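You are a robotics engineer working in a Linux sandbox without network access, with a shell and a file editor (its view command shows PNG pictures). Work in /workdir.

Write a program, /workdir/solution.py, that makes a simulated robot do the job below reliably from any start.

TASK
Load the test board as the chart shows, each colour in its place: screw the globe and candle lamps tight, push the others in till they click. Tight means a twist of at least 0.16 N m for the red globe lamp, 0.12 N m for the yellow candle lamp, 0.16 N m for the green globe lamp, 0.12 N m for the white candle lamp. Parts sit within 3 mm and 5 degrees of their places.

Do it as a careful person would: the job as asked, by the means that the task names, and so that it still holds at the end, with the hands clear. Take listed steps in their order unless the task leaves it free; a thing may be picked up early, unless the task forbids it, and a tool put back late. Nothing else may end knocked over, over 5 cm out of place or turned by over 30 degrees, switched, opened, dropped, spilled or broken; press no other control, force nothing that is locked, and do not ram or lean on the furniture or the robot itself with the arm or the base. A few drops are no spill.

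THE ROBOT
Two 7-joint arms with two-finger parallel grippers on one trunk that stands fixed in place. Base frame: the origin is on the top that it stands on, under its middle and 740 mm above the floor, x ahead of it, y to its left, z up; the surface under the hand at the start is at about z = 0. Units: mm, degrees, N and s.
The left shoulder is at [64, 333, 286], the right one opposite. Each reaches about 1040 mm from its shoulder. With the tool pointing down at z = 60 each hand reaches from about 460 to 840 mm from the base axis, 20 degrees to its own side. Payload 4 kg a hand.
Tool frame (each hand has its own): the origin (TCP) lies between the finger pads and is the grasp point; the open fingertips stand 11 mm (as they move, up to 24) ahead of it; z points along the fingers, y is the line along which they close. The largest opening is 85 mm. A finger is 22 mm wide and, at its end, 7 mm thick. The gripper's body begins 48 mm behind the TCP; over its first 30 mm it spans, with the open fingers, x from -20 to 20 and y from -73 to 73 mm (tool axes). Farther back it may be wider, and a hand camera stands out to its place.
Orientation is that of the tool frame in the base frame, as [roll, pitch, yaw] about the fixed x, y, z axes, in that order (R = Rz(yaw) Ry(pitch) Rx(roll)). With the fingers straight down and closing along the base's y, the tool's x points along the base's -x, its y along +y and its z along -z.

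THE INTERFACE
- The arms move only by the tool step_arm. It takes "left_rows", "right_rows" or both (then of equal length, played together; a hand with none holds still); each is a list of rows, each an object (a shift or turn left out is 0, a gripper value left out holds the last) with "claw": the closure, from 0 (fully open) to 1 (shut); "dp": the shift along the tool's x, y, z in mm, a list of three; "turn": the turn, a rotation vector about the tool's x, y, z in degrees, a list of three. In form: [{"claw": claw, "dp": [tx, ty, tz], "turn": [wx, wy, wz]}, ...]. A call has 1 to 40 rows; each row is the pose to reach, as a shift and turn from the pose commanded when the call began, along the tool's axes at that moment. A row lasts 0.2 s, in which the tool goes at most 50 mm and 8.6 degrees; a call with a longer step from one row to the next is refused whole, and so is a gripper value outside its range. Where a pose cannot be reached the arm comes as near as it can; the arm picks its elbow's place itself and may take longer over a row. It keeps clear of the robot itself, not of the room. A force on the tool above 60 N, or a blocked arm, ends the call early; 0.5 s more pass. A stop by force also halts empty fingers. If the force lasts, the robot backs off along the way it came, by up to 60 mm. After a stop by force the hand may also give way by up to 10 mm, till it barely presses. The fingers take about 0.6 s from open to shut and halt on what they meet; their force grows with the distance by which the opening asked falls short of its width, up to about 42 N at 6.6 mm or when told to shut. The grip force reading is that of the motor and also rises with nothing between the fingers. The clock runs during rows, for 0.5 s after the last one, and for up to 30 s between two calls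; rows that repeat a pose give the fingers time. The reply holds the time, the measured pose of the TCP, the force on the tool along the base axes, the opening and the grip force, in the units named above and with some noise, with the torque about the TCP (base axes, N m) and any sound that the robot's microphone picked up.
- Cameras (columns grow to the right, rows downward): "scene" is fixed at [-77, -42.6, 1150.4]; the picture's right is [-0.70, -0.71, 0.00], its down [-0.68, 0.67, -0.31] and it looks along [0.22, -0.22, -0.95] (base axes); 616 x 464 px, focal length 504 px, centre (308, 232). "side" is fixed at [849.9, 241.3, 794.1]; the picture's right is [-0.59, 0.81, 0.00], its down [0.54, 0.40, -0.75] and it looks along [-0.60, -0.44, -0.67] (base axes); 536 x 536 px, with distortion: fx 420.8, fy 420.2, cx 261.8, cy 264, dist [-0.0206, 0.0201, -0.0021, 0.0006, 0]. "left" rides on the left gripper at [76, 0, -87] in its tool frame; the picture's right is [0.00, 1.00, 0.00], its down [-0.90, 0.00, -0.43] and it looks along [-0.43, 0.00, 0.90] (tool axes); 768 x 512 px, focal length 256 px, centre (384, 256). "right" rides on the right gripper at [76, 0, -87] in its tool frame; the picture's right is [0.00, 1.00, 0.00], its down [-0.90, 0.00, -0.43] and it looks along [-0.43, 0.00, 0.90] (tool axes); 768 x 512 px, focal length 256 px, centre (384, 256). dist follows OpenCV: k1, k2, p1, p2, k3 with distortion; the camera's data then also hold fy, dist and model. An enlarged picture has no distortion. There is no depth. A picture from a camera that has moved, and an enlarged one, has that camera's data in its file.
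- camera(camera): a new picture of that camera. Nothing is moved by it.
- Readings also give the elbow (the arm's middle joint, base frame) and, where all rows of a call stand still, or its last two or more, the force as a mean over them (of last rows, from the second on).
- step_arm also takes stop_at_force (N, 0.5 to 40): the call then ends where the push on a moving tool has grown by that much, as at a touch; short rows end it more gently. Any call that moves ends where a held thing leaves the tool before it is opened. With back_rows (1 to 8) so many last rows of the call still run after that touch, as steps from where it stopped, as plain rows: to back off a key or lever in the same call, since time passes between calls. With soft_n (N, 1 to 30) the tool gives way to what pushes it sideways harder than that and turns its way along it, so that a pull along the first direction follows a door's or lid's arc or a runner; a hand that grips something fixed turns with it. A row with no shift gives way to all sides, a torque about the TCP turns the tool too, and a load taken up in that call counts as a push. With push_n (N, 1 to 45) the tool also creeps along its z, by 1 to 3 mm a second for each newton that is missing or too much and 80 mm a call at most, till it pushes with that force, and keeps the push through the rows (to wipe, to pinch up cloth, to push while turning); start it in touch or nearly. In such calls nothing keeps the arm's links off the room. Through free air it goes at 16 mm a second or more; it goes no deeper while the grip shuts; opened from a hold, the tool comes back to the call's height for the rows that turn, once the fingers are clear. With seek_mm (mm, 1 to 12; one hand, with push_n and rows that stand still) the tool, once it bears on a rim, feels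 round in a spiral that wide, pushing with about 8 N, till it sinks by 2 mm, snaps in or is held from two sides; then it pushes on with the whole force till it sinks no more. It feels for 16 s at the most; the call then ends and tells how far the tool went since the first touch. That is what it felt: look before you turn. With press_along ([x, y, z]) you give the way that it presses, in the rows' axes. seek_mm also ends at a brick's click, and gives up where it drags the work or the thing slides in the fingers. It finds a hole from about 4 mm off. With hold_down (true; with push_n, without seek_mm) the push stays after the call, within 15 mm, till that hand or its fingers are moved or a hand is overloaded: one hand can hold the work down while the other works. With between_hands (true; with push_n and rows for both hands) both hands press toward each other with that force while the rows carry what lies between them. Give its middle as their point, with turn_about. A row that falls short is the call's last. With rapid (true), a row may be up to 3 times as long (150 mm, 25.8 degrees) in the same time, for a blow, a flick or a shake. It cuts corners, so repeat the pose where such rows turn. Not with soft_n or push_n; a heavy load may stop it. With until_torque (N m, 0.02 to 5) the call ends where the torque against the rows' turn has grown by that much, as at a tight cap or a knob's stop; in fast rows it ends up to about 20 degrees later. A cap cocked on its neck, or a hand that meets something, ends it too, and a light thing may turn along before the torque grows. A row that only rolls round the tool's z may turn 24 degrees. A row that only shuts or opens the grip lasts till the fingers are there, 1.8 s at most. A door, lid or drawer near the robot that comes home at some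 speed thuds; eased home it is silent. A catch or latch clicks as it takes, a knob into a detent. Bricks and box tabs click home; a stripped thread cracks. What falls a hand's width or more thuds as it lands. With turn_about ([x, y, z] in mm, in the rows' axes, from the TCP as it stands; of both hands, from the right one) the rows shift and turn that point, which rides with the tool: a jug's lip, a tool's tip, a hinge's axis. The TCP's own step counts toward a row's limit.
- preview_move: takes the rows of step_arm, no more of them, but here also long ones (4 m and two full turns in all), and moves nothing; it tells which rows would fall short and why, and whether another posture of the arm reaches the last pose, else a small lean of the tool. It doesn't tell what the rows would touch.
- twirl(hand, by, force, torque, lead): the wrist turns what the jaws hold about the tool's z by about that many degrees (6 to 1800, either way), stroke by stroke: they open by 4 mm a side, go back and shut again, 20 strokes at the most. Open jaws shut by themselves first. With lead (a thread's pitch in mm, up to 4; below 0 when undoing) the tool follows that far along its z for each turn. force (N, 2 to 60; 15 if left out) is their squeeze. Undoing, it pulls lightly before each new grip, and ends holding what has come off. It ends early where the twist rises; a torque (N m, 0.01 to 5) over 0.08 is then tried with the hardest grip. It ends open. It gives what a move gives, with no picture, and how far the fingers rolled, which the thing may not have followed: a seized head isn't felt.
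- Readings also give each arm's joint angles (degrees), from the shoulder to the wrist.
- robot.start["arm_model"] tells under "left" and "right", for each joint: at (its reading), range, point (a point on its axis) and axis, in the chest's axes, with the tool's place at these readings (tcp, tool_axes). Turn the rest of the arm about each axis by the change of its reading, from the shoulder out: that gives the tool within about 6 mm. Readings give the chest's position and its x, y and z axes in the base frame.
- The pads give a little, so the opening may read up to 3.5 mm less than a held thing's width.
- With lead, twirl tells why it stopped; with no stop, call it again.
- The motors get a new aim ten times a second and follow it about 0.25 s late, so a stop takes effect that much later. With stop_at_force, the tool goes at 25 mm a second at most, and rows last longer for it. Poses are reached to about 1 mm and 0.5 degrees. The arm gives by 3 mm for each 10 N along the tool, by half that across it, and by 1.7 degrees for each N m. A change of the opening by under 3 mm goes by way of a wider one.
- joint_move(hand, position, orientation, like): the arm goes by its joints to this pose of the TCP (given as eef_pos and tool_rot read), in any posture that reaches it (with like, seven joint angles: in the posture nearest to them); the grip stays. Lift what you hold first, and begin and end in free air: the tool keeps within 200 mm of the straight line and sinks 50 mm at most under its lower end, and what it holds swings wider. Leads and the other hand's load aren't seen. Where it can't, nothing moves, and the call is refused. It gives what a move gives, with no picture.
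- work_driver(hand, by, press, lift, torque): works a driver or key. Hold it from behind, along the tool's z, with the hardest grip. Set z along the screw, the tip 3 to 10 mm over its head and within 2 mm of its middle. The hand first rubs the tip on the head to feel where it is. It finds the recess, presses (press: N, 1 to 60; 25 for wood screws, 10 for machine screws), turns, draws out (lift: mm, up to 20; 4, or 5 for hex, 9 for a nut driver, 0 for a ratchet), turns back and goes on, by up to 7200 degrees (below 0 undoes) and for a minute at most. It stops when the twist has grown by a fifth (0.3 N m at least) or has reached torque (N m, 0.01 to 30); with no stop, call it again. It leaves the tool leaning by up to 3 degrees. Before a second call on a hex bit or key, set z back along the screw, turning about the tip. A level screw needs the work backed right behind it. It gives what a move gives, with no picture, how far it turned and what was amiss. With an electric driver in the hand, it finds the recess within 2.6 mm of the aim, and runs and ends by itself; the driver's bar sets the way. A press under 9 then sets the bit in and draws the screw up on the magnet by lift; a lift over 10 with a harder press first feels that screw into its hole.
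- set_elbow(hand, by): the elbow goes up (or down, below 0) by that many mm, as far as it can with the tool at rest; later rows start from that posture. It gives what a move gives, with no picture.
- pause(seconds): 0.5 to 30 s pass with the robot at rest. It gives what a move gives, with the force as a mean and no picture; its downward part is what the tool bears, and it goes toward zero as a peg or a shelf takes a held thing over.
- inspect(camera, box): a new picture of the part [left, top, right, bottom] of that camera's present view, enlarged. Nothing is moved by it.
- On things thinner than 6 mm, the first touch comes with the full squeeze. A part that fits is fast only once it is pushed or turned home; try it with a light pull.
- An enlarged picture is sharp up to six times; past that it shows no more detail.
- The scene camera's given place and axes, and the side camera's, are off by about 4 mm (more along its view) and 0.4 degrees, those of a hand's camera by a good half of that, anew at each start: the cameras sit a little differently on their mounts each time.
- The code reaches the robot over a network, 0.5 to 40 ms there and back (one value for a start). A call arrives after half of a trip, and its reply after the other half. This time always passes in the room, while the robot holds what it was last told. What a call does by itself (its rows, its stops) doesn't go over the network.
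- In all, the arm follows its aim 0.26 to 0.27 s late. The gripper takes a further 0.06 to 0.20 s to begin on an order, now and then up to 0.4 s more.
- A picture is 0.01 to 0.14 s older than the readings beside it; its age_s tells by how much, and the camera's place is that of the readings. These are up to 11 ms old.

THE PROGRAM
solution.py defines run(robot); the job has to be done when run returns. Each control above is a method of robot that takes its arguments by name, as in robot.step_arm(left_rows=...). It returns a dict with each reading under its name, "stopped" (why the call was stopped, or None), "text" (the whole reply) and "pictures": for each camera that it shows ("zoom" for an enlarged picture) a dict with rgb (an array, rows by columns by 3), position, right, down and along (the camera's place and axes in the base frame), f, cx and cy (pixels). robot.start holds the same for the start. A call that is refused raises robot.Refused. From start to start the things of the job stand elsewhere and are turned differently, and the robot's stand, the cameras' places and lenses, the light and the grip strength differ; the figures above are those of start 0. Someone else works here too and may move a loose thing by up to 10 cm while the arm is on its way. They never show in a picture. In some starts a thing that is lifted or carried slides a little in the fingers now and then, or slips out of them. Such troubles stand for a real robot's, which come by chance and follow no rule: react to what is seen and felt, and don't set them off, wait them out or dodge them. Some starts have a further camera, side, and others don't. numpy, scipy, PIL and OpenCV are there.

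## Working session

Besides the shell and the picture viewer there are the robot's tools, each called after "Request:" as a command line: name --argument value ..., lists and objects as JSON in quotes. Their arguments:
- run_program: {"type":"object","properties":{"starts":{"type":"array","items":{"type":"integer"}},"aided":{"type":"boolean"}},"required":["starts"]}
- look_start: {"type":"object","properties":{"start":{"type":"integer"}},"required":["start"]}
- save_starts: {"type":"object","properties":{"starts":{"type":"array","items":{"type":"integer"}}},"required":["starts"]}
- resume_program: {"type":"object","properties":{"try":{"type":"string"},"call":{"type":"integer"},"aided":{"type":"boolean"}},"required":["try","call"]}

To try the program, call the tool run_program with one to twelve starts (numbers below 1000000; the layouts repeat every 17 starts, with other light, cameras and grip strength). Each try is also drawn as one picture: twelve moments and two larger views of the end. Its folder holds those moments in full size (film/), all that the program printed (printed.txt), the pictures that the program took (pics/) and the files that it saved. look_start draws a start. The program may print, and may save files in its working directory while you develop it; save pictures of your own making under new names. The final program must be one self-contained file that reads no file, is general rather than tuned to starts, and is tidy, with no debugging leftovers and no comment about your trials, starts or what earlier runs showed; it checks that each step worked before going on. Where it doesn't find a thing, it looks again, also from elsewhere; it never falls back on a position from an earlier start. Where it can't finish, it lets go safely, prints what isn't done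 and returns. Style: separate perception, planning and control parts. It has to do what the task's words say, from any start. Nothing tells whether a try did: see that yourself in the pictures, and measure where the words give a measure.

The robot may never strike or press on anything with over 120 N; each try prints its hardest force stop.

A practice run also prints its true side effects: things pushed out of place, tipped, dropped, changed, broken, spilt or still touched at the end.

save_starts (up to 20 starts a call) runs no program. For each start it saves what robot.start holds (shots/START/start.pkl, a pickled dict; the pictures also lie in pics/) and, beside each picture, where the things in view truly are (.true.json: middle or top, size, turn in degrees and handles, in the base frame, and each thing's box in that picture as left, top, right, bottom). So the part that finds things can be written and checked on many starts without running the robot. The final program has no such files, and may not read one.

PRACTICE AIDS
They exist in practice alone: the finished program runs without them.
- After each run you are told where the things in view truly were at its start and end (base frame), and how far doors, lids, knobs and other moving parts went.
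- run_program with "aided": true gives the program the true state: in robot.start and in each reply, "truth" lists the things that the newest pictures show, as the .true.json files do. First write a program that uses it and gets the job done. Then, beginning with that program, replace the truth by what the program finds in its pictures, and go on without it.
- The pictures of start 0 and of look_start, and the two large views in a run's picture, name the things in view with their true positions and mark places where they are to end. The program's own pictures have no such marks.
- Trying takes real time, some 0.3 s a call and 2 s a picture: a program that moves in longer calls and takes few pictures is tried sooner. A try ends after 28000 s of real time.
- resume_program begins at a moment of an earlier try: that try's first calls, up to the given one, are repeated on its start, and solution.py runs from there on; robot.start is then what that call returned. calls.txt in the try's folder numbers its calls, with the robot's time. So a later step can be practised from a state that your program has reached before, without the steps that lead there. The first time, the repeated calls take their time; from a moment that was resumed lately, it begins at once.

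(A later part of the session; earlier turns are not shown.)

```bash
cd /workdir; cat src/15_world.py src/40_head.py src/46_grasps.py src/48_sockets.py
```

```text
FEW_TRIES, MANY_TRIES, MOST_TRIES = 3, 6, 10     # setbacks with one lamp


@dataclass(eq=False)
class Lamp:
    kind: Kind
    colour: str
    pose: np.ndarray = None     # None while its place is not known
    last_seen: np.ndarray = None
    ruled_out: list = field(default_factory=list)      # poses in which a close look did not show it
    socket: int = None
    threaded: bool = False      # whether its thread has taken in its socket
    felt_home: bool = False     # whether it has clicked in or got tight
    done: bool = False
    blocked: bool = False       # whether no way to move it was found with the other lamps where they are
    tries: int = 0

    def __str__(self):
        return f"{self.colour} {self.kind.name} lamp"

    @property
    def points(self):
        return place(self.pose, self.kind.surface[0][:40])

    def lose(self, position=None):
        """Forgets its pose, and keeps the place near which to look for it."""
        self.last_seen = place(self.pose, self.kind.heart) if position is None else position
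        self.pose, self.threaded, self.done = None, False, False


def stands(T):
    return T[2, 2] > 0.99


def face_down(T):
    return T[2, 2] < -0.8


def plumb(T):
    return abs(T[2, 2]) > 0.99


def straightened(T, about):
    """A pose that is nearly plumb made exactly so; any other pose as it is."""
    return turn(swing(T[:3, 2], UP * T[2, 2]), place(T, about)) @ T if plumb(T) else T


@dataclass(eq=False)
class World:
    """What is known about the things on the bench."""
    columns: list               # the solids on which the arms stand
    board: np.ndarray = None
    chart: np.ndarray = None
    crate: np.ndarray = None
    carriers: list = field(default_factory=list)
    lamps: list = field(default_factory=lambda: [Lamp(k, colour) for k in KINDS for colour in k.colours])

    def seat(self, lamp):
        """The pose of a lamp that is home in its socket."""
        _, x, y = SOCKETS[lamp.socket]
        return self.board @ flat_pose(x, y, 90, SEAT_HEIGHT)

    def twin(self, lamp):
        return next(other for other in self.lamps if other.colour == TWIN[lamp.colour])

    def height_in_socket(self, lamp):
        """How far a lamp that stands in its own socket is above its seat; None if it is elsewhere."""
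        offset = lamp.pose[:3, 3] - self.seat(lamp)[:3, 3]
        inside = norm(offset[:2]) < 5 and lamp.pose[2, 3] < lamp.kind.socket_top - 4 and lamp.pose[2, 2] > 0.97
        return offset[2] if inside else None

    def is_early(self, lamp):
        """Whether a lamp is one to push in while there are still lamps to screw in."""
        return not lamp.kind.lead and any(other.kind.lead and not other.done and other.tries < MANY_TRIES
                                          and not other.blocked for other in self.lamps)

    def lies_by_threads(self, lamp):
        """Whether a lamp lies where it would be hard to get at once the threaded sockets are loaded."""
        threads = place(self.board, [(x, y, 0) for kind, x, y in SOCKETS if kind.lead])
        return not stands(lamp.pose) and norm((lamp.points[:, None] - threads)[..., :2]).min() < 110

    def solids(self, without=(), socket=None, board=True):
        """All solids on the bench, leaving out some lamps, the socket with a number, or the whole board."""
        sockets = [solid for i, solid in enumerate(SOCKET_SOLIDS) if i != socket]
        things = [(self.board if board else None, BOARD_SOLIDS + sockets)]
        things += [(self.chart, CHART_SOLIDS), (self.crate, CRATE_SOLIDS)]
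        things += [(carrier, CARRIER_SOLIDS) for carrier in self.carriers]
        things += [(lamp.pose, lamp.kind.solids) for lamp in self.lamps if lamp not in without]
        return POST_SOLIDS + [solid.moved(T) for T, solids in things if T is not None for solid in solids]

    def surroundings(self):
        """The bench itself, the space beyond its left end, and space in which things not yet found may be."""
        solids = [box((-500, 1500), (-2000, 2000), (-100, 0)), box((BENCH_X[1], 800), (-2000, 2000), (0, 100))]
        if self.board is not None:
            solids.append(box((-500, 1500), self.board[1, 3] + BENCH_HALF_WIDTH + np.array([50, 500]), (0, 1500)))
        if self.chart is None:
            solids.append(box((440, 800), (-2000, 2000), (0, 270)))
        return solids


# ======================================================================================
# Planning
# ======================================================================================

ROW_SHIFT, ROW_TURN = 45.0, 8.0     # the most that the tool moves in one row
SURVEY_HEIGHT, SWING_HEIGHT = 340.0, 400.0
PARKING_RADIUS, PARKING_HEIGHT = 250.0, 460.0     # of an idle hand, from its arm's foot
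LOOK_HEIGHTS = (160.0, 240.0, SURVEY_HEIGHT)
# How the tool may lean from a lamp's top toward its base:
LEANS = (0, *(sign * a for a in (12, 24, 36, 45, 54, 63, 76, 90, 110, 124, 138) for sign in (1, -1)))
LIFT, HOVER = 20.0, 40.0            # how far a lamp is above its first and its last place when it is carried
EASY, AWKWARD = 2.0, 6.5            # costs of a transfer
ROBOT_MARGIN = 9.0                  # that the robot keeps between a hand and its own parts
RELEASE_GAP = 12.0                  # by which the jaws open to let go


@dataclass(eq=False)
class Grip:
    """A way to hold a lamp."""
    tool: np.ndarray        # in the lamp's frame
    hold: Hold
    cost: float
    opening: float = None   # with which the fingers come to it

    @property
    def lean(self):
        return angle_between(self.tool[:3, 2], -UP)


@dataclass(eq=False)
class Transfer:
    """A plan to take a lamp with one hand and to bring it to a target pose."""
    side: str
    grip: Grip
    target: np.ndarray
    into_socket: bool
    cost: float


def frames_on(hold, T):
    """Yields (tool frame, rank of its height) for the ways to set the jaws on a hold of a lamp in a pose."""
    directions = hold.directions or heading(np.cross(T[2, :3], UP)) + np.arange(0, 360, 15)
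    leans = [lean for lean in np.add(LEANS, 180 * face_down(T)) if abs(lean) > 60 or not hold.covers_base]
    tilts = [turn(X_AXIS * 180) @ turn(Y_AXIS * lean) for lean in leans]
    tilts = [turn(X_AXIS * 90), turn(X_AXIS * -90)] if hold.lengthwise else tilts
    for direction, tilt, (rank, height) in itertools.product(directions, tilts, enumerate(hold.heights)):
        yield flat_pose(0, 0, direction - 90, height) @ tilt, rank


def grips_on(kind, T):
    """The ways to close the jaws on a lamp in a pose. The tool may lean about the line of the jaws,
    and on a lamp that lies low the pads may bear near their ends."""
    for hold in kind.holds:
        bites = ((14, 0),) if stands(T) else ((14, 0), (9, 3), (6, 5), (4, 7), (3, 8.5), (0, 11))[:5 + hold.flat]
        steepest = 0.75 if hold.directions else 0.55 if hold.width > 30 else 0.3     # slope of the line of the jaws
        for frame, rank in frames_on(hold, T):
            rise = (T @ frame)[2, :3]
            if abs(rise[1]) > steepest or rise[2] > -0.4:
                continue
            cost = hold.cost + 0.2 * rank + 4 * abs(rise[1]) + 2 * (1 + rise[2])
            sight = angle_between(place(frame, HAND_CAMERA[:3, 3]) - kind.heart, UP)     # 0 shows only the lamp's top
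            cost += 0.6 * (kind is SPOT and sight < 45) + 0.08 * max(26 - sight, 0)
            for i, (depth, aside) in enumerate(bites):
                shift = (np.sign(rise[0]) * aside * (abs(rise[0]) > 0.1), 0, depth - fingertip(hold.width))
                yield Grip(frame @ pose(shift), hold, cost + 0.15 * i ** 2 * (0.5 if hold.flat else 1))


def closes_freely(kind, grip):
    """Whether nothing of the hand meets a lamp before the pads come to its hold."""
    hand = place(grip.tool, hand_points(round(grip.hold.width + 2.5)))
    hand = hand[norm(hand[:, :2]) < 30]
    under_palm = PALM.distance(place(inverse(grip.tool), kind.skin)).min()
    return under_palm > 3 and not any(piece.contains(hand).any() for piece in kind.pieces)


def way_out(tool, length):
    """A pose from which the fingers come to a tool pose: above it, in the plane of the pads."""
    return pose(unit(UP - tool[:3, 1] * tool[2, 1]) * length) @ tool


def above_lamp(kind, T, grip):
    """The tool pose on the way to a grip at which the fingertips are just clear of the lamp's top."""
    tips = place(T @ grip.tool, grid((-PAD_HALF_WIDTH, PAD_HALF_WIDTH), [0], [fingertip(grip.opening)]))
    return way_out(T @ grip.tool, place(T, kind.corners)[:, 2].max() - tips[:, 2].min() + 18)


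def room_to_let_go(router, tool, width):
    """The least distance from any obstacle of a hand that opens at a pose and rises from it."""
    return router.clearance([raised(tool, h) for h in (0, 15, 35, 60, 90, 125)], width + RELEASE_GAP, limit=8.0)


class TransferPlanner:
    """Chooses a hand, a grip and a target pose for a lamp. The routers leave that lamp out.
    Some variety in the grips' costs keeps it from repeating a plan that has failed."""

    def __init__(self, kind, start, routers, states, variety=0):
        self.kind, self.start, self.routers, self.states, self.known = kind, start, routers, states, {}
        self.own = Obstacles(solid.moved(start) for solid in kind.solids)
        random = np.random.default_rng(variety)
        self.grips = [replace(grip, cost=grip.cost + random.uniform(0, 0.4 * variety)) for grip in grips_on(kind, start)]

    def once(self, key, function, *arguments):
            self.known[key] = function(*arguments)

    def grip_penalty(self, side, grip):
        """Sets the opening for a grip and returns a cost for the lack of room around it; inf if it collides."""
        router, tool, width = self.routers[side], self.start @ grip.tool, grip.hold.width
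        room = router.clearance([tool], width, limit=8.0)
        if room < 1.2 or not closes_freely(self.kind, grip):
            return np.inf
        options, corridor = [], np.array([way_out(tool, length) for length in (0, 10, 22, 36, 52, 70, 95, 125)])
        for extra in (22, 15, 9):
            points = place(corridor, hand_points(round(width + extra)))
            rooms = router.for_hand.distance(points, 8.0).min(1)
            if rooms.min() > 1.2 and rooms[4:].min() > 6 and self.own.distance(points[:4], 3.0).min() > 1.5:
                options.append((0.2 * (8 - min(rooms.min(), room)) + 0.06 * (22 - extra), width + extra))
                if rooms.min() >= room:
                    break
        penalty, grip.opening = min(options, default=(np.inf, None))
        return penalty

    def target_penalty(self, side, tool, width):
        room = room_to_let_go(self.routers[side], tool, width)
        return 0.2 * (8 - room) if room > 1.0 else np.inf

    def reachable(self, targets, sides, into_socket):
        """(cost, side, grip's index, target's index) for the transfers with both ends within reach."""
        tools, found = np.array([grip.tool for grip in self.grips]).reshape(-1, 4, 4), []
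        taking, placing = self.start @ tools[:, None], targets @ tools[:, None]
        lean = angle_between(placing[..., :3, 2], -UP)
        base = (lean / 40) ** 2 + [[np.inf if into_socket and g.hold.covers_base else g.cost] for g in self.grips]
        base += (lean > 1) * (1.2 if self.kind.lead and into_socket else 0.2)
        for side in sides:
            model = self.routers[side].model
            strains = [np.maximum(model.strain(T), model.strain(raised(T, 70))) for T in (taking, placing)]
            costs = base + 2.5 * (strains[0] ** 2 + strains[1] ** 2) + np.abs(model.roll(placing) - model.roll(taking)) / 400
            costs += bool(self.kind.lead and into_socket) * (model.roll(placing) + 180) / 300
            found += [(costs[g, t], side, g, t) for g, t in np.argwhere((np.maximum(*strains) < 0.95) & (lean < 95))]
        return found

    def approach(self, side, grip):
        """The path on which an arm comes to the lamp and lifts it, with its state at the end; or None."""
        router, tool = self.routers[side], self.start @ grip.tool
        state, lifting = replace(self.states[side], opening=grip.opening), [tool, way_out(tool, LIFT)]
        coming = router.with_solids(self.own.solids).route(state, above_lamp(self.kind, self.start, grip))
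        joints = coming and router.follow(coming[1], lifting)
        return None if joints is None else (coming[0] + lifting, ArmState(lifting[-1], joints, grip.hold.width))

    def whole_path(self, side, grip, goal):
        """The path on which an arm takes the lamp and brings the tool to a goal, or None."""
        router, (coming, lifted) = self.routers[side], self.once((side, grip), self.approach, side, grip)
        carrying = router.route(lifted, raised(goal, HOVER), place(inverse(grip.tool), self.kind.skin))
        return coming + carrying[0] + [goal] if carrying and router.follow(carrying[1], [goal]) is not None else None

    def best(self, targets, into_socket, sides=SIDES, limit=np.inf):
        """The cheapest transfer to one of some target poses that an arm can do from end to end, or None.
        Each comes up twice: to have the room at its ends checked, and to have its path checked."""
        queue = [(*entry, False) for entry in self.reachable(targets, sides, into_socket)] if len(targets) else []
        heapq.heapify(queue)
        failures = collections.Counter()
        while queue and queue[0][0] < limit and failures.total() < 60:
            cost, side, g, t, has_room = heapq.heappop(queue)
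            grip, goal = self.grips[g], targets[t] @ self.grips[g].tool
            if not has_room:
                cost += self.once(grip, self.grip_penalty, side, grip)
                if cost < np.inf:
                    key = (np.round(goal, 1) + 0.0).tobytes(), grip.hold
                    cost += self.once(key, self.target_penalty, side, goal, grip.hold.width)
                    heapq.heappush(queue, (cost, side, g, t, True))
            elif failures[side, g] < 3 and self.once((side, grip), self.approach, side, grip):
                path = self.whole_path(side, grip, goal)
                if path and self.routers[side].approves(path):
                    return Transfer(side, grip, targets[t], into_socket, cost)
                failures[side, g] += 1
        return None


def socket_targets(world, lamp):
    """The poses in which a lamp can go into its socket: a plug fits two ways, a thread any way."""
    seat = raised(world.seat(lamp), THREAD_TURNS * lamp.kind.lead)
    return np.array([seat @ turn(UP * yaw) for yaw in range(0, 360, 15 if lamp.kind.lead else 180)])


def resting_poses(world, lamp, tilt=None):
    """Poses of a lamp on the roomiest parts of the bench, with all headings: at a tilt, or resting as it does now."""
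    if tilt is None:
        tilt = 0.0 if stands(lamp.pose) else 180.0 if face_down(lamp.pose) else lamp.kind.lying_tilt
    spots = grid(spaced(150, 450, 25), world.board[1, 3] + spaced(-500, 500, 25), [15])
    room = obstacles_around(world, lamp).distance(spots, 120.0)
    spots = spots[distinct(spots, np.where(room > 55, room - norm(spots - lamp.pose[:3, 3]) / 50, -np.inf), 90, 10)]
    axis = lamp.pose[:3, 2]
    turns = [turn(swing(UP, axis) * (tilt / max(angle_between(UP, axis), 1e-6) - 1)) @ pose(axes=lamp.pose[:3, :3])]
    if face_down(lamp.pose):
        turns = [turn(X_AXIS * tilt), turn(X_AXIS * -tilt)]
    rests = [raised(T, -place(T, lamp.kind.corners - lamp.kind.heart)[:, 2].min()) @ pose(-lamp.kind.heart) for T in turns]
    poses = [flat_pose(x, y, yaw) @ T for x, y, _ in spots for yaw in range(0, 360, 30) for T in rests]
    return np.reshape(poses, (-1, 4, 4))


def handiest(poses, kind, routers):
    """Those poses of a lamp in which an arm can take it as it would hold it over its socket, the easiest first."""
    if not len(poses):
        return poses
    grips = [grip for grip in grips_on(kind, poses[0]) if grip.lean < 50]
    tools = poses[:, None] @ np.array([grip.tool for grip in sorted(grips, key=lambda grip: grip.cost)[:40]])
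    strain = np.min([router.model.strain(tools).min(1) for router in routers.values()], axis=0)
    return poses[[i for i in np.argsort(strain, kind="stable") if strain[i] < 0.6]]


def plan_transfer(world, lamp, routers, states, sides):
    """A transfer of a lamp by one of some hands, rather by the first; or None. It goes into the socket or,
    where that is awkward or too early, to a pose from which it will be easy."""
    kind, upright = lamp.kind, stands(lamp.pose)
    planner = TransferPlanner(kind, lamp.pose, routers, states, max(lamp.tries - 1, 0))
    if face_down(lamp.pose):
        on_rim = handiest(resting_poses(world, lamp, 90.0), kind, routers)     # from there it tips onto its side
        return planner.best(on_rim, False, sides) or planner.best(resting_poses(world, lamp), False, sides)
    sockets = socket_targets(world, lamp)
    standing = [] if upright or kind.lead else resting_poses(world, lamp, 0.0)
    limit = np.inf if upright else AWKWARD

    def by_way_of_bench(goals, into_socket):
        for T in handiest(resting_poses(world, lamp), kind, routers)[:40] if len(goals) else ():
            transfer = planner.best(T[None], False, sides)
            if transfer and TransferPlanner(kind, T, routers, states).best(goals, into_socket, limit=limit):
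                return transfer
        return None

    def stood_up():
        return planner.best(standing, False, sides, limit) or by_way_of_bench(standing, False)

    direct = None
    if upright or not world.is_early(lamp):
        direct = planner.best(sockets, True, sides[:1], EASY) or planner.best(sockets, True, sides, limit)
    return (direct or (kind.steady and stood_up()) or by_way_of_bench(sockets, True)
            or planner.best(sockets, True, sides) or stood_up())


def plan_putting_down(world, lamp, router, state, held):
    """A pose on a free part of the bench, like the one it was taken from, to which a held lamp can go; or None."""
    targets = resting_poses(world, lamp)
    tools = targets @ inverse(held)
    for i in np.argsort(router.effort(state, tools) + 20 * router.model.strain(tools) ** 2)[:40]:
        if room_to_let_go(router, tools[i], state.opening) > 1.0:
            route = router.route(state, raised(tools[i], HOVER), place(held, lamp.kind.skin))
            if route and router.follow(route[1], [tools[i]]) is not None:
                return targets[i]
    return None


def arm_effort(model, points):
    """How hard it is for an arm to get to some points with its fingers straight down: above 1 it has to lean them."""
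    tools = np.array([model.upright(point * (1, 1, 0) + UP * 90) for point in points])
    return (model.strain(tools) ** 2).sum() + norm(tools[:, :3, 3] - model.foot).sum() / 2000


def likely_side(models, points, active):
    """The side whose hand gets to some points most easily."""
    return min(models, key=lambda side: arm_effort(models[side], points) + 0.1 * (side != active))


def held_between_pads(held, grip):
    """The pose that a lamp takes in the tool's frame when the jaws close: in their middle, and square to them."""
    planned, point = inverse(grip.tool), UP * grip.tool[2, 3]
    if grip.hold.flat:
        held = turn(swing(held[:3, :3] @ grip.tool[:3, 1], Y_AXIS), place(held, point)) @ held
    return pose(Y_AXIS * (place(planned, point) - place(held, point))) @ held


def plan_rise(model, state, top):
    """A path straight up to some height, or as far as the arm can go. The tool leans on the way only if it has to."""
    path, tool, joints = [], state.tool, state.joints
    for step in np.diff(spaced(0, max(top - tool[2, 3], 0), 20)):
        choices = (way_out(tool, step) @ turn(7 * lean) for lean in (0 * UP, Y_AXIS, -Y_AXIS, X_AXIS, -X_AXIS))
        tool, result = next(((T, result) for T in choices if (result := model.follow(joints, [T]))), (None, None))
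        if result is None:
            break
        path, joints = path + [tool], result[0]
    return path


def plan_catch(router, state, seat, lead):
    """Tool poses that turn a held lamp about its socket's axis, by up to a quarter turn, so that its thread takes."""
    path, joints = [], state.joints
    for angle in range(6, 91, 6):
        tool = raised(turn(UP * -angle, seat[:3, 3]) @ state.tool, -lead * angle / 360)
        joints = router.follow(joints, [tool])
        if joints is None or router.model.strain(tool) > 0.97 or room_to_let_go(router, tool, state.opening) < 2:
            break
        path.append(tool)
    return path


def roll_room(router, state, sign):
    """By how many degrees the tool can roll one way (1 or -1) from where it is."""
    joints, angle, roll = state.joints, 0.0, router.model.roll(state.tool)
    while sign * roll + angle < 140:
        joints = router.follow(joints, [state.tool @ turn(UP * sign * (angle + 10))])
        if joints is None or np.abs(joints[6] - router.model.limits[6]).min() < 15:
            break
        angle += 10
    return angle


def screwing_pose(model, lamp, roll):
    """The tool pose in which the jaws are round an upright lamp, right on its axis."""
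    hold = lamp.kind.holds[0]
    return model.upright(lamp.pose[:3, 3] + UP * (hold.heights[0] + fingertip(hold.width) - 14), roll)
```

```bash
cd /workdir; cat src/74_loader.py src/78_run.py; sed -n 28,62p runs/024_start107/dev.txt | cut -c1-330
```

```text
@dataclass(eq=False)
class Load:
    """A lamp in a hand."""
    hand: Hand
    lamp: Lamp
    hold: Hold
    held: np.ndarray        # the lamp's pose in the tool's frame

    @property
    def pose(self):
        return self.hand.tool @ self.held

    def tool_for(self, T):
        return T @ inverse(self.held)


class Loader:
    """Puts lamps into their sockets."""

    def __init__(self, cell, scout):
        self.cell, self.scout, self.world, self.eyes = cell, scout, cell.world, cell.eyes
        self.load = None

    def advance(self, lamp):
        """Does the next step for a lamp. A setback may leave it anywhere on the way."""
        if lamp.pose is None:
            self.scout.find_again(lamp)
            height = self.world.height_in_socket(lamp)
            if height is not None:
                lamp.done, lamp.threaded = lamp.felt_home and height < 4, bool(lamp.kind.lead) and stands(lamp.pose)
                lamp.pose = raised(self.world.seat(lamp), max(height, 0)) if lamp.done or lamp.threaded else lamp.pose
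        elif lamp.threaded:
            self.screw_home(lamp)
        else:
            self.bring(lamp)

    def bring(self, lamp):
        """Takes a lamp to its socket, or to a place from which it can be taken there."""
        lamp.felt_home = False
        hand = self.cell.nearest_hand([lamp.pose[:3, 3], self.world.seat(lamp)[:3, 3]])
        views = self.scout.examine(hand, lamp)
        transfer = self.plan(lamp, (hand.side, self.cell.other(hand).side))
        if transfer and transfer.side != hand.side:
            transfer = self.plan(lamp, (transfer.side,)) or self.plan(lamp, (hand.side,))
        if not transfer:
            lamp.blocked = self.cell.hands[self.cell.active].stuck = True
            raise Setback(f"no way was found to move the {lamp}")
        self.pick(self.cell.hands[transfer.side], lamp, transfer.grip, views)
        for other in self.world.lamps:
            other.blocked = False
        if not transfer.into_socket:
            lamp.tries += 1
            self.set_down(transfer.target)
            return
        self.carry(transfer.target, lamp.socket)
        if lamp.kind.lead:
            self.start_thread(transfer.target)
        else:
            self.plug_in(transfer.target)

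    def plan(self, lamp, sides):
        """Engages the first of some hands, and plans a transfer of a lamp by one of them."""
        hand = self.cell.engage(sides[0])
        other, parked = self.cell.other(hand), hand.model.solids(plan_parking(self.world, hand.model).joints)
        routers = {hand.side: self.cell.router(hand, [lamp], lamp.socket),
                   other.side: Router(self.world, other.model, parked, [lamp], lamp.socket)}
        return plan_transfer(self.world, lamp, routers, {hand.side: hand.state, other.side: other.state}, sides)

    def go(self, hand, router, goal, load=None, opening=None):
        path = router.way_to(replace(hand.state, opening=opening or hand.opening), goal, load)
        if not path:
            hand.stuck = True
            raise Setback("no clear way was found")
        hand.travel(path, opening)

    def pick(self, hand, lamp, grip, views):
        """Comes down on a lamp, measuring it again on the way, closes the jaws on it and lifts it."""
        planned = lamp.pose @ grip.tool

        def measure_again():
            views.append(self.eyes.zoom(hand.side, lamp.points))
            self.scout.check_presence(lamp, views[-1])
            self.scout.measure(lamp, views)
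            change = inverse(planned) @ lamp.pose @ grip.tool
            if norm(change[:3, 3]) > 6 or norm(turn_vector(change)) > 10:
                raise Setback(f"the {lamp} is not quite where it was")

        self.go(hand, self.cell.router(hand), above_lamp(lamp.kind, lamp.pose, grip), opening=grip.opening)
        measure_again()
        hand.settle(above_lamp(lamp.kind, lamp.pose, grip), within=1.5, tries=1)
        if hand.feel_to(lamp.pose @ grip.tool) > 4:
            raise Setback(f"the hand met something on its way to the {lamp}")
        measure_again()
        hand.settle(lamp.pose @ grip.tool, within=0.8)
        if not hand.is_at(lamp.pose @ grip.tool, 3.0):
            raise Setback(f"the hand did not get to the {lamp}")
        held = inverse(hand.tool) @ lamp.pose
        hand.set_opening(0)
        if not hand.holds(grip.hold.width):
            hand.set_opening(grip.opening)
            lamp.lose()
            raise Setback(f"the fingers did not close on the {lamp} as they should")
        self.load = Load(hand, lamp, grip.hold, held_between_pads(held, grip))
        if hand.feel_to(way_out(hand.tool, LIFT), force=12) > 6:
            self.check_grip()
            self.let_go(lamp.pose)
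            lamp.lose()
            raise Setback(f"the {lamp} did not come free")
        self.look_at_load()

    def check_grip(self):
        if not self.load.hand.holds(self.load.hold.width):
            raise Setback(f"the {self.load.lamp} is not in the fingers as it should be")

    def look_at_load(self):
        """Measures how the lamp sits in the fingers."""
        load = self.load
        self.check_grip()
        view = self.eyes.zoom(load.hand.side, place(load.pose, load.lamp.kind.corners), 16)
        quality, held = measure_held(self.world, load.lamp, view, load.held)
        if quality > POOR_FIT:
            load.held = held

    def carry(self, target, socket=None):
        load = self.load
        router = self.cell.router(load.hand, [load.lamp], socket)
        self.go(load.hand, router, raised(load.tool_for(target), HOVER), place(load.held, load.lamp.kind.skin))

    def enter(self, target):
        """Lowers the held lamp toward a pose in its socket until it touches; returns how far above that pose it stops."""
        load = self.load
        self.look_at_load()
        goal = load.tool_for(target)
        above = raised(goal, load.lamp.kind.socket_top - target[2, 3] + 6)
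        load.hand.move_to(above)
        load.hand.settle(above)
        load.hand.feel_to(raised(goal, -6), step=2.5)
        self.check_grip()
        return load.pose[2, 3] - target[2, 3]

    def withdraw(self, target):
        hand = self.load.hand
        hand.move_to(raised(hand.tool, target[2, 3] + HOVER - 10 - self.load.pose[2, 3]))

    def plug_in(self, target):
        """Pushes the held lamp in until it clicks. If it stays on the rim, it feels for the opening."""
        hand, lamp = self.load.hand, self.load.lamp
        for seek in (3, 3, 5, 5):
            hand.sounds = ""
            if self.enter(target) < 3.5 or "snap" in hand.sounds:
                hand.press_down(PRESS_FORCE)
            if "snap" not in hand.sounds:
                hand.press_down(PRESS_FORCE, seek_mm=seek)
            if "snap" in hand.sounds:
                lamp.felt_home = True
                self.let_go(target)
                self.confirm(hand, lamp)
                return
            self.withdraw(target)
        raise Setback(f"the {lamp} did not click in")

    def start_thread(self, target):
        """Sets the held lamp into its socket and turns it so that its thread takes."""
        hand, lamp = self.load.hand, self.load.lamp
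        for seek in (0, 0) if lamp.tries < 2 else (0, 4, 4):
            if self.enter(target) > 5 and seek:
                hand.press_down(8, seek_mm=seek)
            if self.load.pose[2, 3] - target[2, 3] <= 5:
                break
            self.withdraw(target)
        else:
            raise Setback(f"the {lamp} did not go into its socket")
        path = plan_catch(self.cell.router(hand, [lamp], lamp.socket), hand.state, target, lamp.kind.lead)
        if path:
            hand.play(hand.rows(path), until_torque=0.15)
        lamp.threaded = True
        self.let_go(raised(target, -lamp.kind.lead * len(path) / 60))

    def screw_home(self, lamp):
        """Turns a lamp whose thread has taken, stroke by stroke, until it is tight."""
        hand, kind = self.cell.hands[self.cell.active], lamp.kind
        if angle_between(hand.tool[:3, 2], -UP) > 8 or norm(hand.tool[:3, 3] - place(lamp.pose, kind.heart)) > 30:
            hand = self.reach_round(lamp)
        width, router = kind.holds[0].width, self.cell.router(hand, [lamp], lamp.socket)
        for stroke in range(9):
            hand.settle(screwing_pose(hand.model, lamp, hand.model.roll(hand.tool)), within=1.5, tries=1)
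            hand.roll_by(-roll_room(router, hand.state, -1))
            hand.settle(screwing_pose(hand.model, lamp, hand.model.roll(hand.tool)), within=0.8, tries=2)
            hand.set_opening(width - SCREWING_SQUEEZE if stroke < 5 else 0)
            start = hand.model.roll(hand.tool)
            present = hand.holds(width) and hand.opening > width - SCREWING_SQUEEZE + 1.2
            lamp.felt_home = present and hand.tighten(roll_room(router, hand.state, 1), kind.lead, 2 * kind.tight)
            sunk = kind.lead * (hand.model.roll(hand.tool) - start) / 360
            lamp.pose = raised(lamp.pose, -min(sunk, lamp.pose[2, 3] - SEAT_HEIGHT))
            hand.set_opening(width + RELEASE_GAP)
            if lamp.felt_home:
                lamp.pose = self.world.seat(lamp)
                self.confirm(hand, lamp)
                return
            if not present:
                break
        lamp.lose()
        raise Setback(f"the {lamp} did not get tight")

    def reach_round(self, lamp):
        """Puts the open jaws of a hand round a lamp in its socket, from straight above."""
        self.cell.hands[self.cell.active].rise()
        hand = self.cell.nearest_hand([lamp.pose[:3, 3]])
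        opening, router = lamp.kind.holds[0].width + 22, self.cell.router(hand, [lamp], lamp.socket)
        goal = max((screwing_pose(hand.model, lamp, roll) for roll in (-90, -60, -120, -30, 0, 30, 60, 90)),
                   key=lambda tool: router.clearance([tool], opening, limit=6.0))
        self.go(hand, self.cell.router(hand), raised(goal, 60), opening=opening)
        self.scout.check_presence(lamp, self.eyes.zoom(hand.side, lamp.points))
        hand.settle(raised(goal, 60), within=1.5, tries=1)
        if hand.feel_to(goal) > 4:
            lamp.lose()
            raise Setback(f"the hand met something on its way to the {lamp}")
        return hand

    def let_go(self, T):
        """Opens the jaws on the held lamp, which is now in a pose."""
        load, self.load = self.load, None
        load.lamp.pose = T
        load.hand.set_opening(load.hold.width + RELEASE_GAP)

    def confirm(self, hand, lamp):
        """Takes the hand up, and looks whether the lamp is home in its socket."""
        hand.rise()
        lamp.done = stands_there(self.world, lamp, self.eyes.zoom(hand.side, lamp.points))
        if not lamp.done:
            lamp.lose()
            raise Setback(f"the {lamp} does not look home in its socket")

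    def set_down(self, target):
        """Lowers the held lamp onto the bench and lets go of it."""
        hand = self.load.hand
        self.carry(target)
        self.look_at_load()
        goal = self.load.tool_for(target)
        hand.move_to(raised(goal, 10))
        hand.settle(raised(goal, 10))
        hand.feel_to(raised(goal, -5), force=2.5, step=1.5)
        self.let_go(target)
        hand.rise()

    def recover(self):
        """After a setback: puts down what is held, takes the hands up, and frees an arm that is stuck."""
        load = self.load
        for _ in range(2):
            if self.load and load.hand.holds(load.hold.width):
                with contextlib.suppress(Setback):
                    load.hand.rise()
                    router = self.cell.router(load.hand, [load.lamp])
                    target = plan_putting_down(self.world, load.lamp, router, load.hand.state, load.held)
                    self.set_down(load.lamp.pose if target is None else target)
        if self.load:
            self.load = None
            load.lamp.lose(load.hand.tool[:3, 3])
            with contextlib.suppress(Setback):
                if load.hand.opening > 3:
                    load.hand.feel_to(raised(load.hand.tool, -150))
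                load.hand.set_opening(load.hold.width + RELEASE_GAP)
        for hand in self.cell.hands.values():
            with contextlib.suppress(Setback):
                hand.rise()
                if hand.stuck:
                    self.cell.park(hand)


def next_lamp(cell):
    """The lamp to work on. Lost ones are found first. Threads come before plugs, but before both come lamps that are
    in the way. Those that lie or are hard to reach come first, while there is most room. Troublesome ones wait."""
    world = cell.world
    blocked = [lamp for lamp in world.lamps if lamp.blocked and lamp.pose is not None]

    def rank(lamp):
        troubled = lamp.tries >= MANY_TRIES
        if lamp.pose is None:
            return troubled, -1
        in_the_way = lamp.tries < FEW_TRIES and world.lies_by_threads(lamp)
        in_the_way |= any(norm(other.points - lamp.points[:, None]).min() < 80 for other in blocked)
        ends = [lamp.pose[:3, 3], world.seat(lamp)[:3, 3]]
        side = likely_side(cell.models, ends, cell.active)
        return (troubled, lamp.blocked, not lamp.threaded, not in_the_way, not lamp.kind.lead, stands(lamp.pose),
                arm_effort(cell.models[side], ends) < 1.1, side != cell.active)

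    return min((lamp for lamp in world.lamps if not lamp.done and lamp.tries < MOST_TRIES), key=rank, default=None)


def load_board(cell):
    scout = Scout(cell)
    loader = Loader(cell, scout)

    def attempt(step, *arguments):
        try:
            step(*arguments)
        except Setback as setback:
            print(f"Setback: {setback}.")
            loader.recover()
            return False
        return True

    if any(attempt(scout.survey) for _ in range(4)):
        while lamp := next_lamp(cell):
            if not attempt(loader.advance, lamp):
                lamp.tries += 1
            if not next_lamp(cell):
                attempt(scout.check_board)
    for hand in cell.hands.values():
        attempt(cell.park, hand)


def run(robot):
    cell = Cell(robot)
    load_board(cell)
    left = [str(lamp) for lamp in cell.world.lamps if not lamp.done]
    print("Not done: " + ", ".join(left) + "." if left else "All lamps are in their sockets.")
[60 68s]    find yellow 0.99 tip [189.  284.9   1.1] tilt 0.0 yaw 24.5 ERR(0) [-0.  -0.1  1.3] tilt 0 dyaw -24.5 cpu 0.3
[60 68s]    find black 1.16 tip [411.3 331.2  10.3] tilt 91.7 yaw 19.7 ERR(0) [ 0.4 -0.3  0.8] tilt 93 dyaw -0.3 cpu 0.7
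[60 68s]    find white 0.97 tip [188.1  73.9   0.8] tilt 0.0 yaw 53.1 ERR(0) [ 0.1 -0.1  1.1] tilt 0 dyaw 17.1 cpu 0.3
[60 68s] >> examine:black
[62 86s]     l 3 {} p [326.9, 107.5, 161.4] w 85.3 F [-1.1, 0.8, -0.3] Tz -0.02  
[66 91s]     l 17 {} p [519.7, 60.6, 157.3] w 85.3 F [0.1, 0.6, 0.5] Tz 0.01  
[69 95s]     l 18 {} p [305.7, 420.9, 159.3] w 85.3 F [0.3, 0.6, -0.2] Tz -0.02  
[70 95s]    find black 0.96 tip [411.1 331.3  10.8] tilt 92.8 yaw 20.3 ERR(0) [ 0.6 -0.1  0.3] tilt 93 dyaw 0.3 cpu 0.1
[70 95s]    measure_lamp black 3 q 0.75 tip [411.1 331.3  10.8] tilt 92.8 yaw 20.3 ERR(0) [ 0.6 -0.1  0.3] tilt 93 dyaw 0.3 cpu 0.1
[73 105s]    swing_to left [185.2 546.2 460.2] cpu 0.0
[75 105s]    plan_transfer left [381.4 715.3  11.1] lean 124 w 15.6 open 24.6 at [-0.  26.5 -6.6] cost 7.1 cpu 1.3
[75 105s] >> pick:black
[77 113s]     l 29 {} p [410.3, 338.8, 61.7] w 24.7 F [0.0, -0.4, -0.3] Tz 0.0  
[78 113s]    measure_lamp black 4 q 0.73 tip [411.  331.3  10.7] tilt 92.7 yaw 20.3 ERR(0) [ 0.5 -0.   0.3] tilt 93 dyaw 0.3 cpu 0.2
[80 116s]     l 7 {'stop_at_force': np.float64(4.0)} p [410.2, 336.8, 37.0] w 24.7 F [-0.2, 0.0, -0.2] Tz 0.0  
[81 116s]    measure_lamp black 5 q 0.73 tip [410.9 331.3  10.6] tilt 92.6 yaw 20.3 ERR(0) [0.4 0.  0.3] tilt 93 dyaw 0.3 cpu 0.2
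[84 119s]     l 1 {} p [408.9, 336.5, 37.3] w 16.1 F [-0.5, 0.2, 0.1] Tz -0.01  
[85 120s]     l 6 {'stop_at_force': np.int64(12)} p [410.0, 336.9, 57.0] w 0.1 F [-1.5, 0.0, 0.4] Tz -0.03  
[85 120s] PRINT Setback: the black tube lamp is not in the fingers as it should be.
[85 120s] >> recover
[86 122s]     l 1 {} p [410.1, 336.9, 57.0] w 28.1 F [0.1, -0.1, -0.3] Tz -0.03  
[87 123s] >> find_again:black
[89 126s]     l 7 {} p [404.6, 131.1, 342.4] w 84.9 F [-0.4, 0.6, 0.1] Tz 0.0  
[92 128s]     l 9 {} p [463.9, -10.6, 336.1] w 84.9 F [1.3, -0.3, -0.4] Tz -0.01  
[95 131s]     l 5 {} p [598.3, 131.0, 345.9] w 84.9 F [-0.3, 0.6, 0.8] Tz -0.04  
[96 131s]    find black 1.07 tip [411.8 333.3  10.4] tilt 92.7 yaw 19.9 ERR(0) [-0.1 -0.2  0. ] tilt 93 dyaw -0.1 cpu 0.4
[96 131s] >> examine:black
[98 133s]     l 5 {} p [560.9, 44.1, 154.2] w 84.9 F [0.5, -0.5, 0.6] Tz 0.01  
[102 136s]     l 8 {} p [284.0, 195.5, 164.8] w 84.9 F [-0.6, 0.2, 0.7] Tz 0.0  
[105 141s]     l 19 {} p [518.9, 68.3, 157.1] w 84.9 F [1.0, 0.2, -0.2] Tz -0.02  
[106 141s]    find black 0.94 tip [412.  333.1  11.3] tilt 92.7 yaw 20.1 ERR(0) [ 0.3 -0.3  0.9] tilt 93 dyaw 0.1 cpu 1.0
[106 141s]    measure_lamp black 3 q 0.73 tip [412.  333.1  11.3] tilt 92.7 yaw 20.1 ERR(0) [ 0.3 -0.3  0.9] tilt 93 dyaw 0.1 cpu 0.1
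[106 141s]    plan_transfer None cpu 0.8
[106 141s] PRINT Setback: no way was found to move the black tube lamp.
[106 141s] >> recover
```

```bash
cd /workdir; ls runs/024_start107/pics | head -40; cat dev/job.py; cat dev/g1.py; cat dev/g5.py; sed -n 1,28p runs/024_start107/dev.txt | cut -c1-200; ls runs | tail -30
```

```text
000_left.json
000_left.png
000_right.json
000_right.png
000_scene.json
000_scene.png
000_side.json
000_side.png
003_left.json
003_left.png
004_right.json
004_right.png
005_scene.json
005_scene.png
014_left.json
014_left.png
017_left.json
017_left.png
021_left.json
021_left.png
024_left.json
024_left.png
027_left.json
027_left.png
031_left.json
031_left.png
037_right.json
037_right.png
040_right.json
040_right.png
044_right.json
044_right.png
047_zoom.json
047_zoom.png
051_zoom.json
051_zoom.png
056_zoom.json
056_zoom.png
063_zoom.json
063_zoom.png
from data import *
from sol import *
import sol, os
np.set_printoptions(precision=1,suppress=True,linewidth=200)
class J:
    def __init__(s,run):
        s.dir=f'/workdir/data/{run}' if os.path.isdir(f'/workdir/data/{run}') else f'/workdir/runs/{run}'; s.D=D=pickle.load(open(s.dir+'/job.pkl','rb')); s.log=D['log']; s.by={l['n']:l for l in s.log}
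        s.M={k:ArmModel(D['start'],k) for k in SIDES}; s.w=w=World([s.M[k].column for k in SIDES]); w.board,w.chart,w.crate,w.carriers=D['world']
        s.op={k:Optics(**{'mount':HAND_CAMERA if k!='scene' else camera_pose([l for l in s.log if l['cam']=='scene'][0]['pic']),**v}) for k,v in D['optics'].items()}; s.L={l.colour:l for l in w.lamps}
        for l,f in zip(s.log,[f for f in sorted(glob.glob(s.dir+'/pics/*.png'),key=lambda f:int(os.path.basename(f).split('_')[0])) if '/000_' not in f]): l['file']=f
        for l in w.lamps: l.socket=D['sockets'][l.colour]
    def rgb(s,l): return cv2.imread(l['file'])[:,:,::-1].copy()
    def view(s,n):
        l=s.by[n]; st=l['state']; c=l['cam']; arms=[]
        for k in SIDES:
            so=s.M[k].solids(np.array(st[k+'_joint angles'])); arms+=so if k!=c else so[:2]
        v=View(dict(l['pic'],rgb=s.rgb(l)),s.op[c],arms,*((tool_of(st,c),min(st[c+'_width'],85)) if c!='scene' else ())); v.n=n; v.cam=c; v.l=l
        if c!='scene': v.reading=tool_of(st,c)
        return v
    def at(s,n):
        for l in s.w.lamps: l.pose=s.by[n]['lamps'][l.colour]
    def truth(s,n,col):
        for t in s.by[n]['state'].get('truth',[]):
            if t['name'].startswith(col) and t['name'].endswith('lamp'): return t
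    def true_pose(s,n,col):
        t=s.truth(n,col); k=s.L[col].kind
        return t and flat_pose(*t['centre'][:2],t['yaw'],t['foot_top_z'][0])
def crop_on(v,lamp,T,draw=True,size=384,edges=None,pad=8):
    px=v.project(place(T,lamp.kind.corners)); c=(px.min(0)+px.max(0))/2; k=size/(np.ptp(px,axis=0).max()+2*pad/v.pixel_size(T[:3,3]))
    M=np.array([[k,0,size/2-k*c[0]],[0,k,size/2-k*c[1]]]); a=cv2.warpAffine(v.rgb,M,(size,size),flags=cv2.INTER_CUBIC)
    if draw:
        for pc in lamp.kind.pieces:
            h=cv2.convexHull((((v.project(place(T,pc.corners))-c)*k+size/2)*16).astype(np.int32)); cv2.polylines(a,[h],True,(255,0,255),1,cv2.LINE_AA,4)
    if edges:
        for p,w in zip(edges.found,edges.strength):
            q=((p-c)*k+size/2).round().astype(int); cv2.circle(a,tuple(map(int,q)),1,(255,255,0) if w>.3 else (255,0,0),-1)
    return a
from data import *
from sol import *
import sol
np.set_printoptions(precision=0,suppress=True,linewidth=200)
def layout(n):
    st=pickle.load(open(f'/workdir/shots/{n}/start.pkl','rb')); T={}
    for j in glob.glob(f'/workdir/shots/{n}/**/*.true.json',recursive=True):
        d=json.load(open(j)); d=d if isinstance(d,list) else d.get('things',d)
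        for t in d: T[t['name'].split()[0] if t['name'].endswith('lamp') else t['name']+(str(t['centre'][1]) if 'carrier' in t['name'] else '')]=t
    if glob.glob(f'/workdir/runs/009_start{n}/log.pkl'): T.update(truth(load(f'009_start{n}')))
    M={s:ArmModel(st,s) for s in SIDES}; w=World([M[s].column for s in SIDES])
    fp=lambda t:flat_pose(*t['centre'][:2],t['yaw']+90)
    for k,t in T.items():
        if 'crate' in k: w.crate=fp(t)
        if 'chart' in k: w.chart=fp(t)
        if 'carrier' in k: w.carriers.append(fp(t))
    w.board=flat_pose(286.9,w.crate[1,3]+460 if w.crate is not None else round(np.mean([c[1,3] for c in w.carriers])/50)*50)
    sock=dict(zip('black pink blue purple orange teal red yellow green white'.split(),range(10)))
    for l in w.lamps:
        l.socket=sock[l.colour]; t=T.get(l.colour)
        if t and not t.get('tilt'): l.pose=flat_pose(*t['centre'][:2],t['yaw'],t['foot_top_z'][0])
    for l in w.lamps:
        if l.pose is None and l.colour in T:
            fn=f'/workdir/runs/009_start{n}/lying.pkl'
            if not glob.glob(fn):
                import p6; D,_,V,w2=p6.setup(f'009_start{n}')
                for a,b in zip(w2.lamps,w.lamps): a.pose=b.pose
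                P=LampSearch(w2,w2.lamps[w.lamps.index(l)],V).find(np.array(T[l.colour]['centre']),50)[1]; pickle.dump(P,open(fn,'wb'))
            l.pose=pickle.load(open(fn,'rb'))
    return st,M,w
def home(st,M,w,s): return plan_parking(w,M[s])
def routers(M,w,l,H): return {s:Router(w,M[s],M[o].solids(H[o].joints),[l],l.socket) for s,o in (SIDES,SIDES[::-1])}
def try_plan(st,M,w,l,H):
    s=likely_side(M,[l.pose[:3,3],w.seat(l)[:3,3]],None); return plan_transfer(w,l,routers(M,w,l,H),H,(s,SIDES[s=='left']))
if __name__=='__main__':
  for n in sys.argv[1:]:
    st,M,w=layout(n); H={s:home(st,M,w,s) for s in SIDES}; o=f'{n} by{w.board[1,3]:.0f}'; t=time.time()
    class C: world=w; models=M; active=None
    for l in w.lamps:
        if l.pose is None: o+=f' {l.colour[:3]}?'; l.done=True
    while l:=next_lamp(C):
        o+=f' {l.colour[:3]}'+('*' if l.pose[2,2]<.97 else '')
        tr=try_plan(st,M,w,l,H)
        o+=':'+(f'{tr.side[0]}{tr.grip.lean:.0f}c{tr.cost:.1f}' if tr else f'FAIL{l.pose[:3,3]}')
        if not tr: l.tries+=4; l.blocked=True; continue
        C.active=tr.side
        for k in w.lamps: k.blocked=False
        if tr.into_socket: l.pose=w.seat(l); l.done=True
        else: l.tries+=1; l.pose=tr.target; o+=f'->{l.pose[:2,3]}T{angle_between(l.pose[:3,2],UP):.0f}'
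    print(o,'%.0fs'%(time.time()-t),flush=True)
"draw and diagnose the failures of g4"
from g4 import *
import collections
C=collections.Counter()
def wrap_(name):
    f=getattr(TransferPlanner,name)
    def g(s,*a):
        r=f(s,*a); ok=r is not None and not (isinstance(r,float) and r==np.inf)
        if s.start is L.pose: C[name[:6],int(ok)]+=1 if name!='reachable' else len(r)
        return r
    setattr(TransferPlanner,name,g)
for n in 'grip_penalty target_penalty approach whole_path reachable'.split(): wrap_(n)
ims=[]
for f in sorted(glob.glob('/workdir/v/fail_*.pkl')):
    n,c,state=pickle.load(open(f,'rb')); st,M,w=layout(n); H={s:home(st,M,w,s) for s in SIDES}
    for k,(p,d) in zip(w.lamps,state): k.pose,k.done=p,d
    L=[k for k in w.lamps if k.colour==c][0]; C.clear(); t=time.time(); tr=try_plan(st,M,w,L,H); h=place(L.pose,L.kind.heart)
    print(f[16:-4],h[:2],'gap %.0f'%obstacles_around(w,L).distance(place(L.pose,L.kind.skin),60).min(),tr and (tr.side,round(tr.grip.lean),tr.grip.hold.width,tr.into_socket),' '.join(f'{a}{b}={v}' for (a,b),v in C.items()),'%.0fs'%(time.time()-t),flush=True)
    im=np.full((300,300,3),255,np.uint8)
    for so in sorted(w.solids()+w.columns,key=lambda s:s.corners()[:,2].max())+[s.moved(L.pose) for s in L.kind.solids]:
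        P=so.corners(); own=any(so.half==s.half for s in L.kind.solids) and norm(P.mean(0)-h)<70; z=P[:,2].max(); g=int(max(230-2*z,40))
        hull=cv2.convexHull((150-(P[:,[1,0]]-h[[1,0]])).astype(np.int32)); cv2.fillConvexPoly(im,hull,(0,0,255) if own else (g,g,g)); cv2.polylines(im,[hull],True,(90,90,90),1)
    cv2.putText(im,f[16:-4]+(' ok' if tr else ''),(3,14),0,.5,(255,0,0),1); im[-1]=0; im[:,-1]=0; ims.append(im)
ims+=[ims[0]*0]*(-len(ims)%5)
cv2.imwrite('/workdir/v/a.png',np.vstack([np.hstack(ims[i:i+5]) for i in range(0,len(ims),5)]))
[0 0s] >> survey
[9 13s]     set_elbow {'left hand out of reach, approached as far as the arm can': 'row 1'}
[11 15s]     l 6 {} p [283.3, 460.9, 337.0] w 85.3 F [0.7, -0.1, 0.9] Tz 0.03  
[14 19s]     l 17 {} p [361.7, 275.1, 342.0] w 85.3 F [-0.2, 0.1, 0.2] Tz 0.0  
[17 20s]     l 4 {} p [449.9, 402.3, 339.3] w 85.3 F [0.4, 0.1, 0.1] Tz -0.01  
[20 22s]     l 7 {} p [258.4, 157.6, 338.5] w 85.3 F [-0.8, 0.0, -0.6] Tz -0.03  
[23 25s]     l 10 {} p [212.1, 597.5, 337.2] w 85.3 F [0.3, 0.2, -0.1] Tz 0.0  
[26 29s]     l 17 {} p [535.7, 242.7, 338.7] w 85.3 F [-0.6, -0.4, -0.4] Tz 0.0  
[31 34s]     r 5 {} p [303.8, -420.9, 339.9] w 85.3 F [0.6, 0.1, 0.5] Tz -0.01  
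[34 38s]     r 12 {} p [258.8, -162.2, 342.9] w 85.3 F [0.0, -0.4, 0.0] Tz -0.01  
[37 40s]     r 4 {} p [165.4, -41.3, 335.8] w 85.3 F [-0.1, 0.6, 0.2] Tz -0.03  
[38 40s] >> board_views
[40 42s]     r 5 {} p [209.5, 86.2, 161.9] w 85.3 F [-0.4, 0.1, 0.0] Tz -0.01  
[43 45s]     r 12 {} p [211.4, 80.0, 161.2] w 85.3 F [-0.4, -0.4, 0.3] Tz 0.01  
[46 50s]     r 21 {} p [288.0, 88.5, 159.8] w 85.3 F [0.1, -0.2, -0.2] Tz -0.02  
[53 62s]     l 11 {} p [280.0, 199.1, 160.2] w 85.3 F [0.9, 0.1, -0.8] Tz 0.01  
[56 65s]     l 15 {} p [323.7, 332.3, 239.9] w 85.3 F [-0.4, -0.1, 0.1] Tz 0.02  
[59 68s]     l 12 {} p [285.1, 199.6, 239.7] w 85.3 F [0.2, 0.5, 0.6] Tz 0.0  
[60 68s]    calibrate [287.  199.9] -0.03 left[-0.9  2.  -0.4][-0.1  0.1  0.2] right[ 1.3  2.2 -3.4][ 0.1 -0.1 -0.1] scene[ 1.  -0.1 -1.1][0.1 0.3 0.2] cpu 0.9
[60 68s] >> read_chart
[60 68s]    find blue 0.63 tip [ 464.  -218.2    0.9] tilt 0.0 yaw -43.6 ERR(0) [ 0.  -0.2  0.4] tilt 0 dyaw 0.4 cpu 3.3
[60 68s]    find green 0.81 tip [423.  555.    1.4] tilt 0.0 yaw -118.9 ERR(0) [-0.  -0.   1.4] tilt 0 dyaw -73.9 cpu 1.7
[60 68s]    find orange 0.72 tip [234.1 437.    5.4] tilt 0.0 yaw -167.9 ERR(0) [ 0.1 -0.  -1.1] tilt 0 dyaw 12.1 cpu 3.3
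[60 68s]    find pink 0.66 tip [212.3 -97.8   6.4] tilt 0.0 yaw 145.6 ERR(0) [ 0.3 -0.8  0.4] tilt 0 dyaw -63.4 cpu 1.5
[60 68s]    find purple 0.75 tip [386.4 216.3   1. ] tilt 0.0 yaw 165.1 ERR(0) [ 0.4 -0.7  1. ] tilt 0 dyaw -25.9 cpu 1.6
[60 68s]    find red 0.93 tip [ 381.4 -108.1    1.8] tilt 0.0 yaw -80.6 ERR(0) [ 0.4 -0.1  1.8] tilt 0 dyaw -51.6 cpu 1.6
[60 68s]    find teal 0.59 tip [ 456.6 -131.3    0.6] tilt 0.0 yaw 80.1 ERR(0) [-0.4 -0.3  0.1] tilt 0 dyaw -0.9 cpu 0.5
[60 68s]    find yellow 0.99 tip [189.  284.9   1.1] tilt 0.0 yaw 24.5 ERR(0) [-0.  -0.1  1.3] tilt 0 dyaw -24.5 cpu 0.3
020_start59
020_start61
020_start64
020_start67
021_start103
021_start105
021_start106
021_start107
021_start108
021_start111
021_start113
021_start114
021_start115
021_start116
021_start117
021_start118
022_start111
022_start113
023_start106
023_start108
023_start111
023_start113
024_start103
024_start105
024_start107
024_start114
024_start115
024_start116
024_start117
024_start118
```

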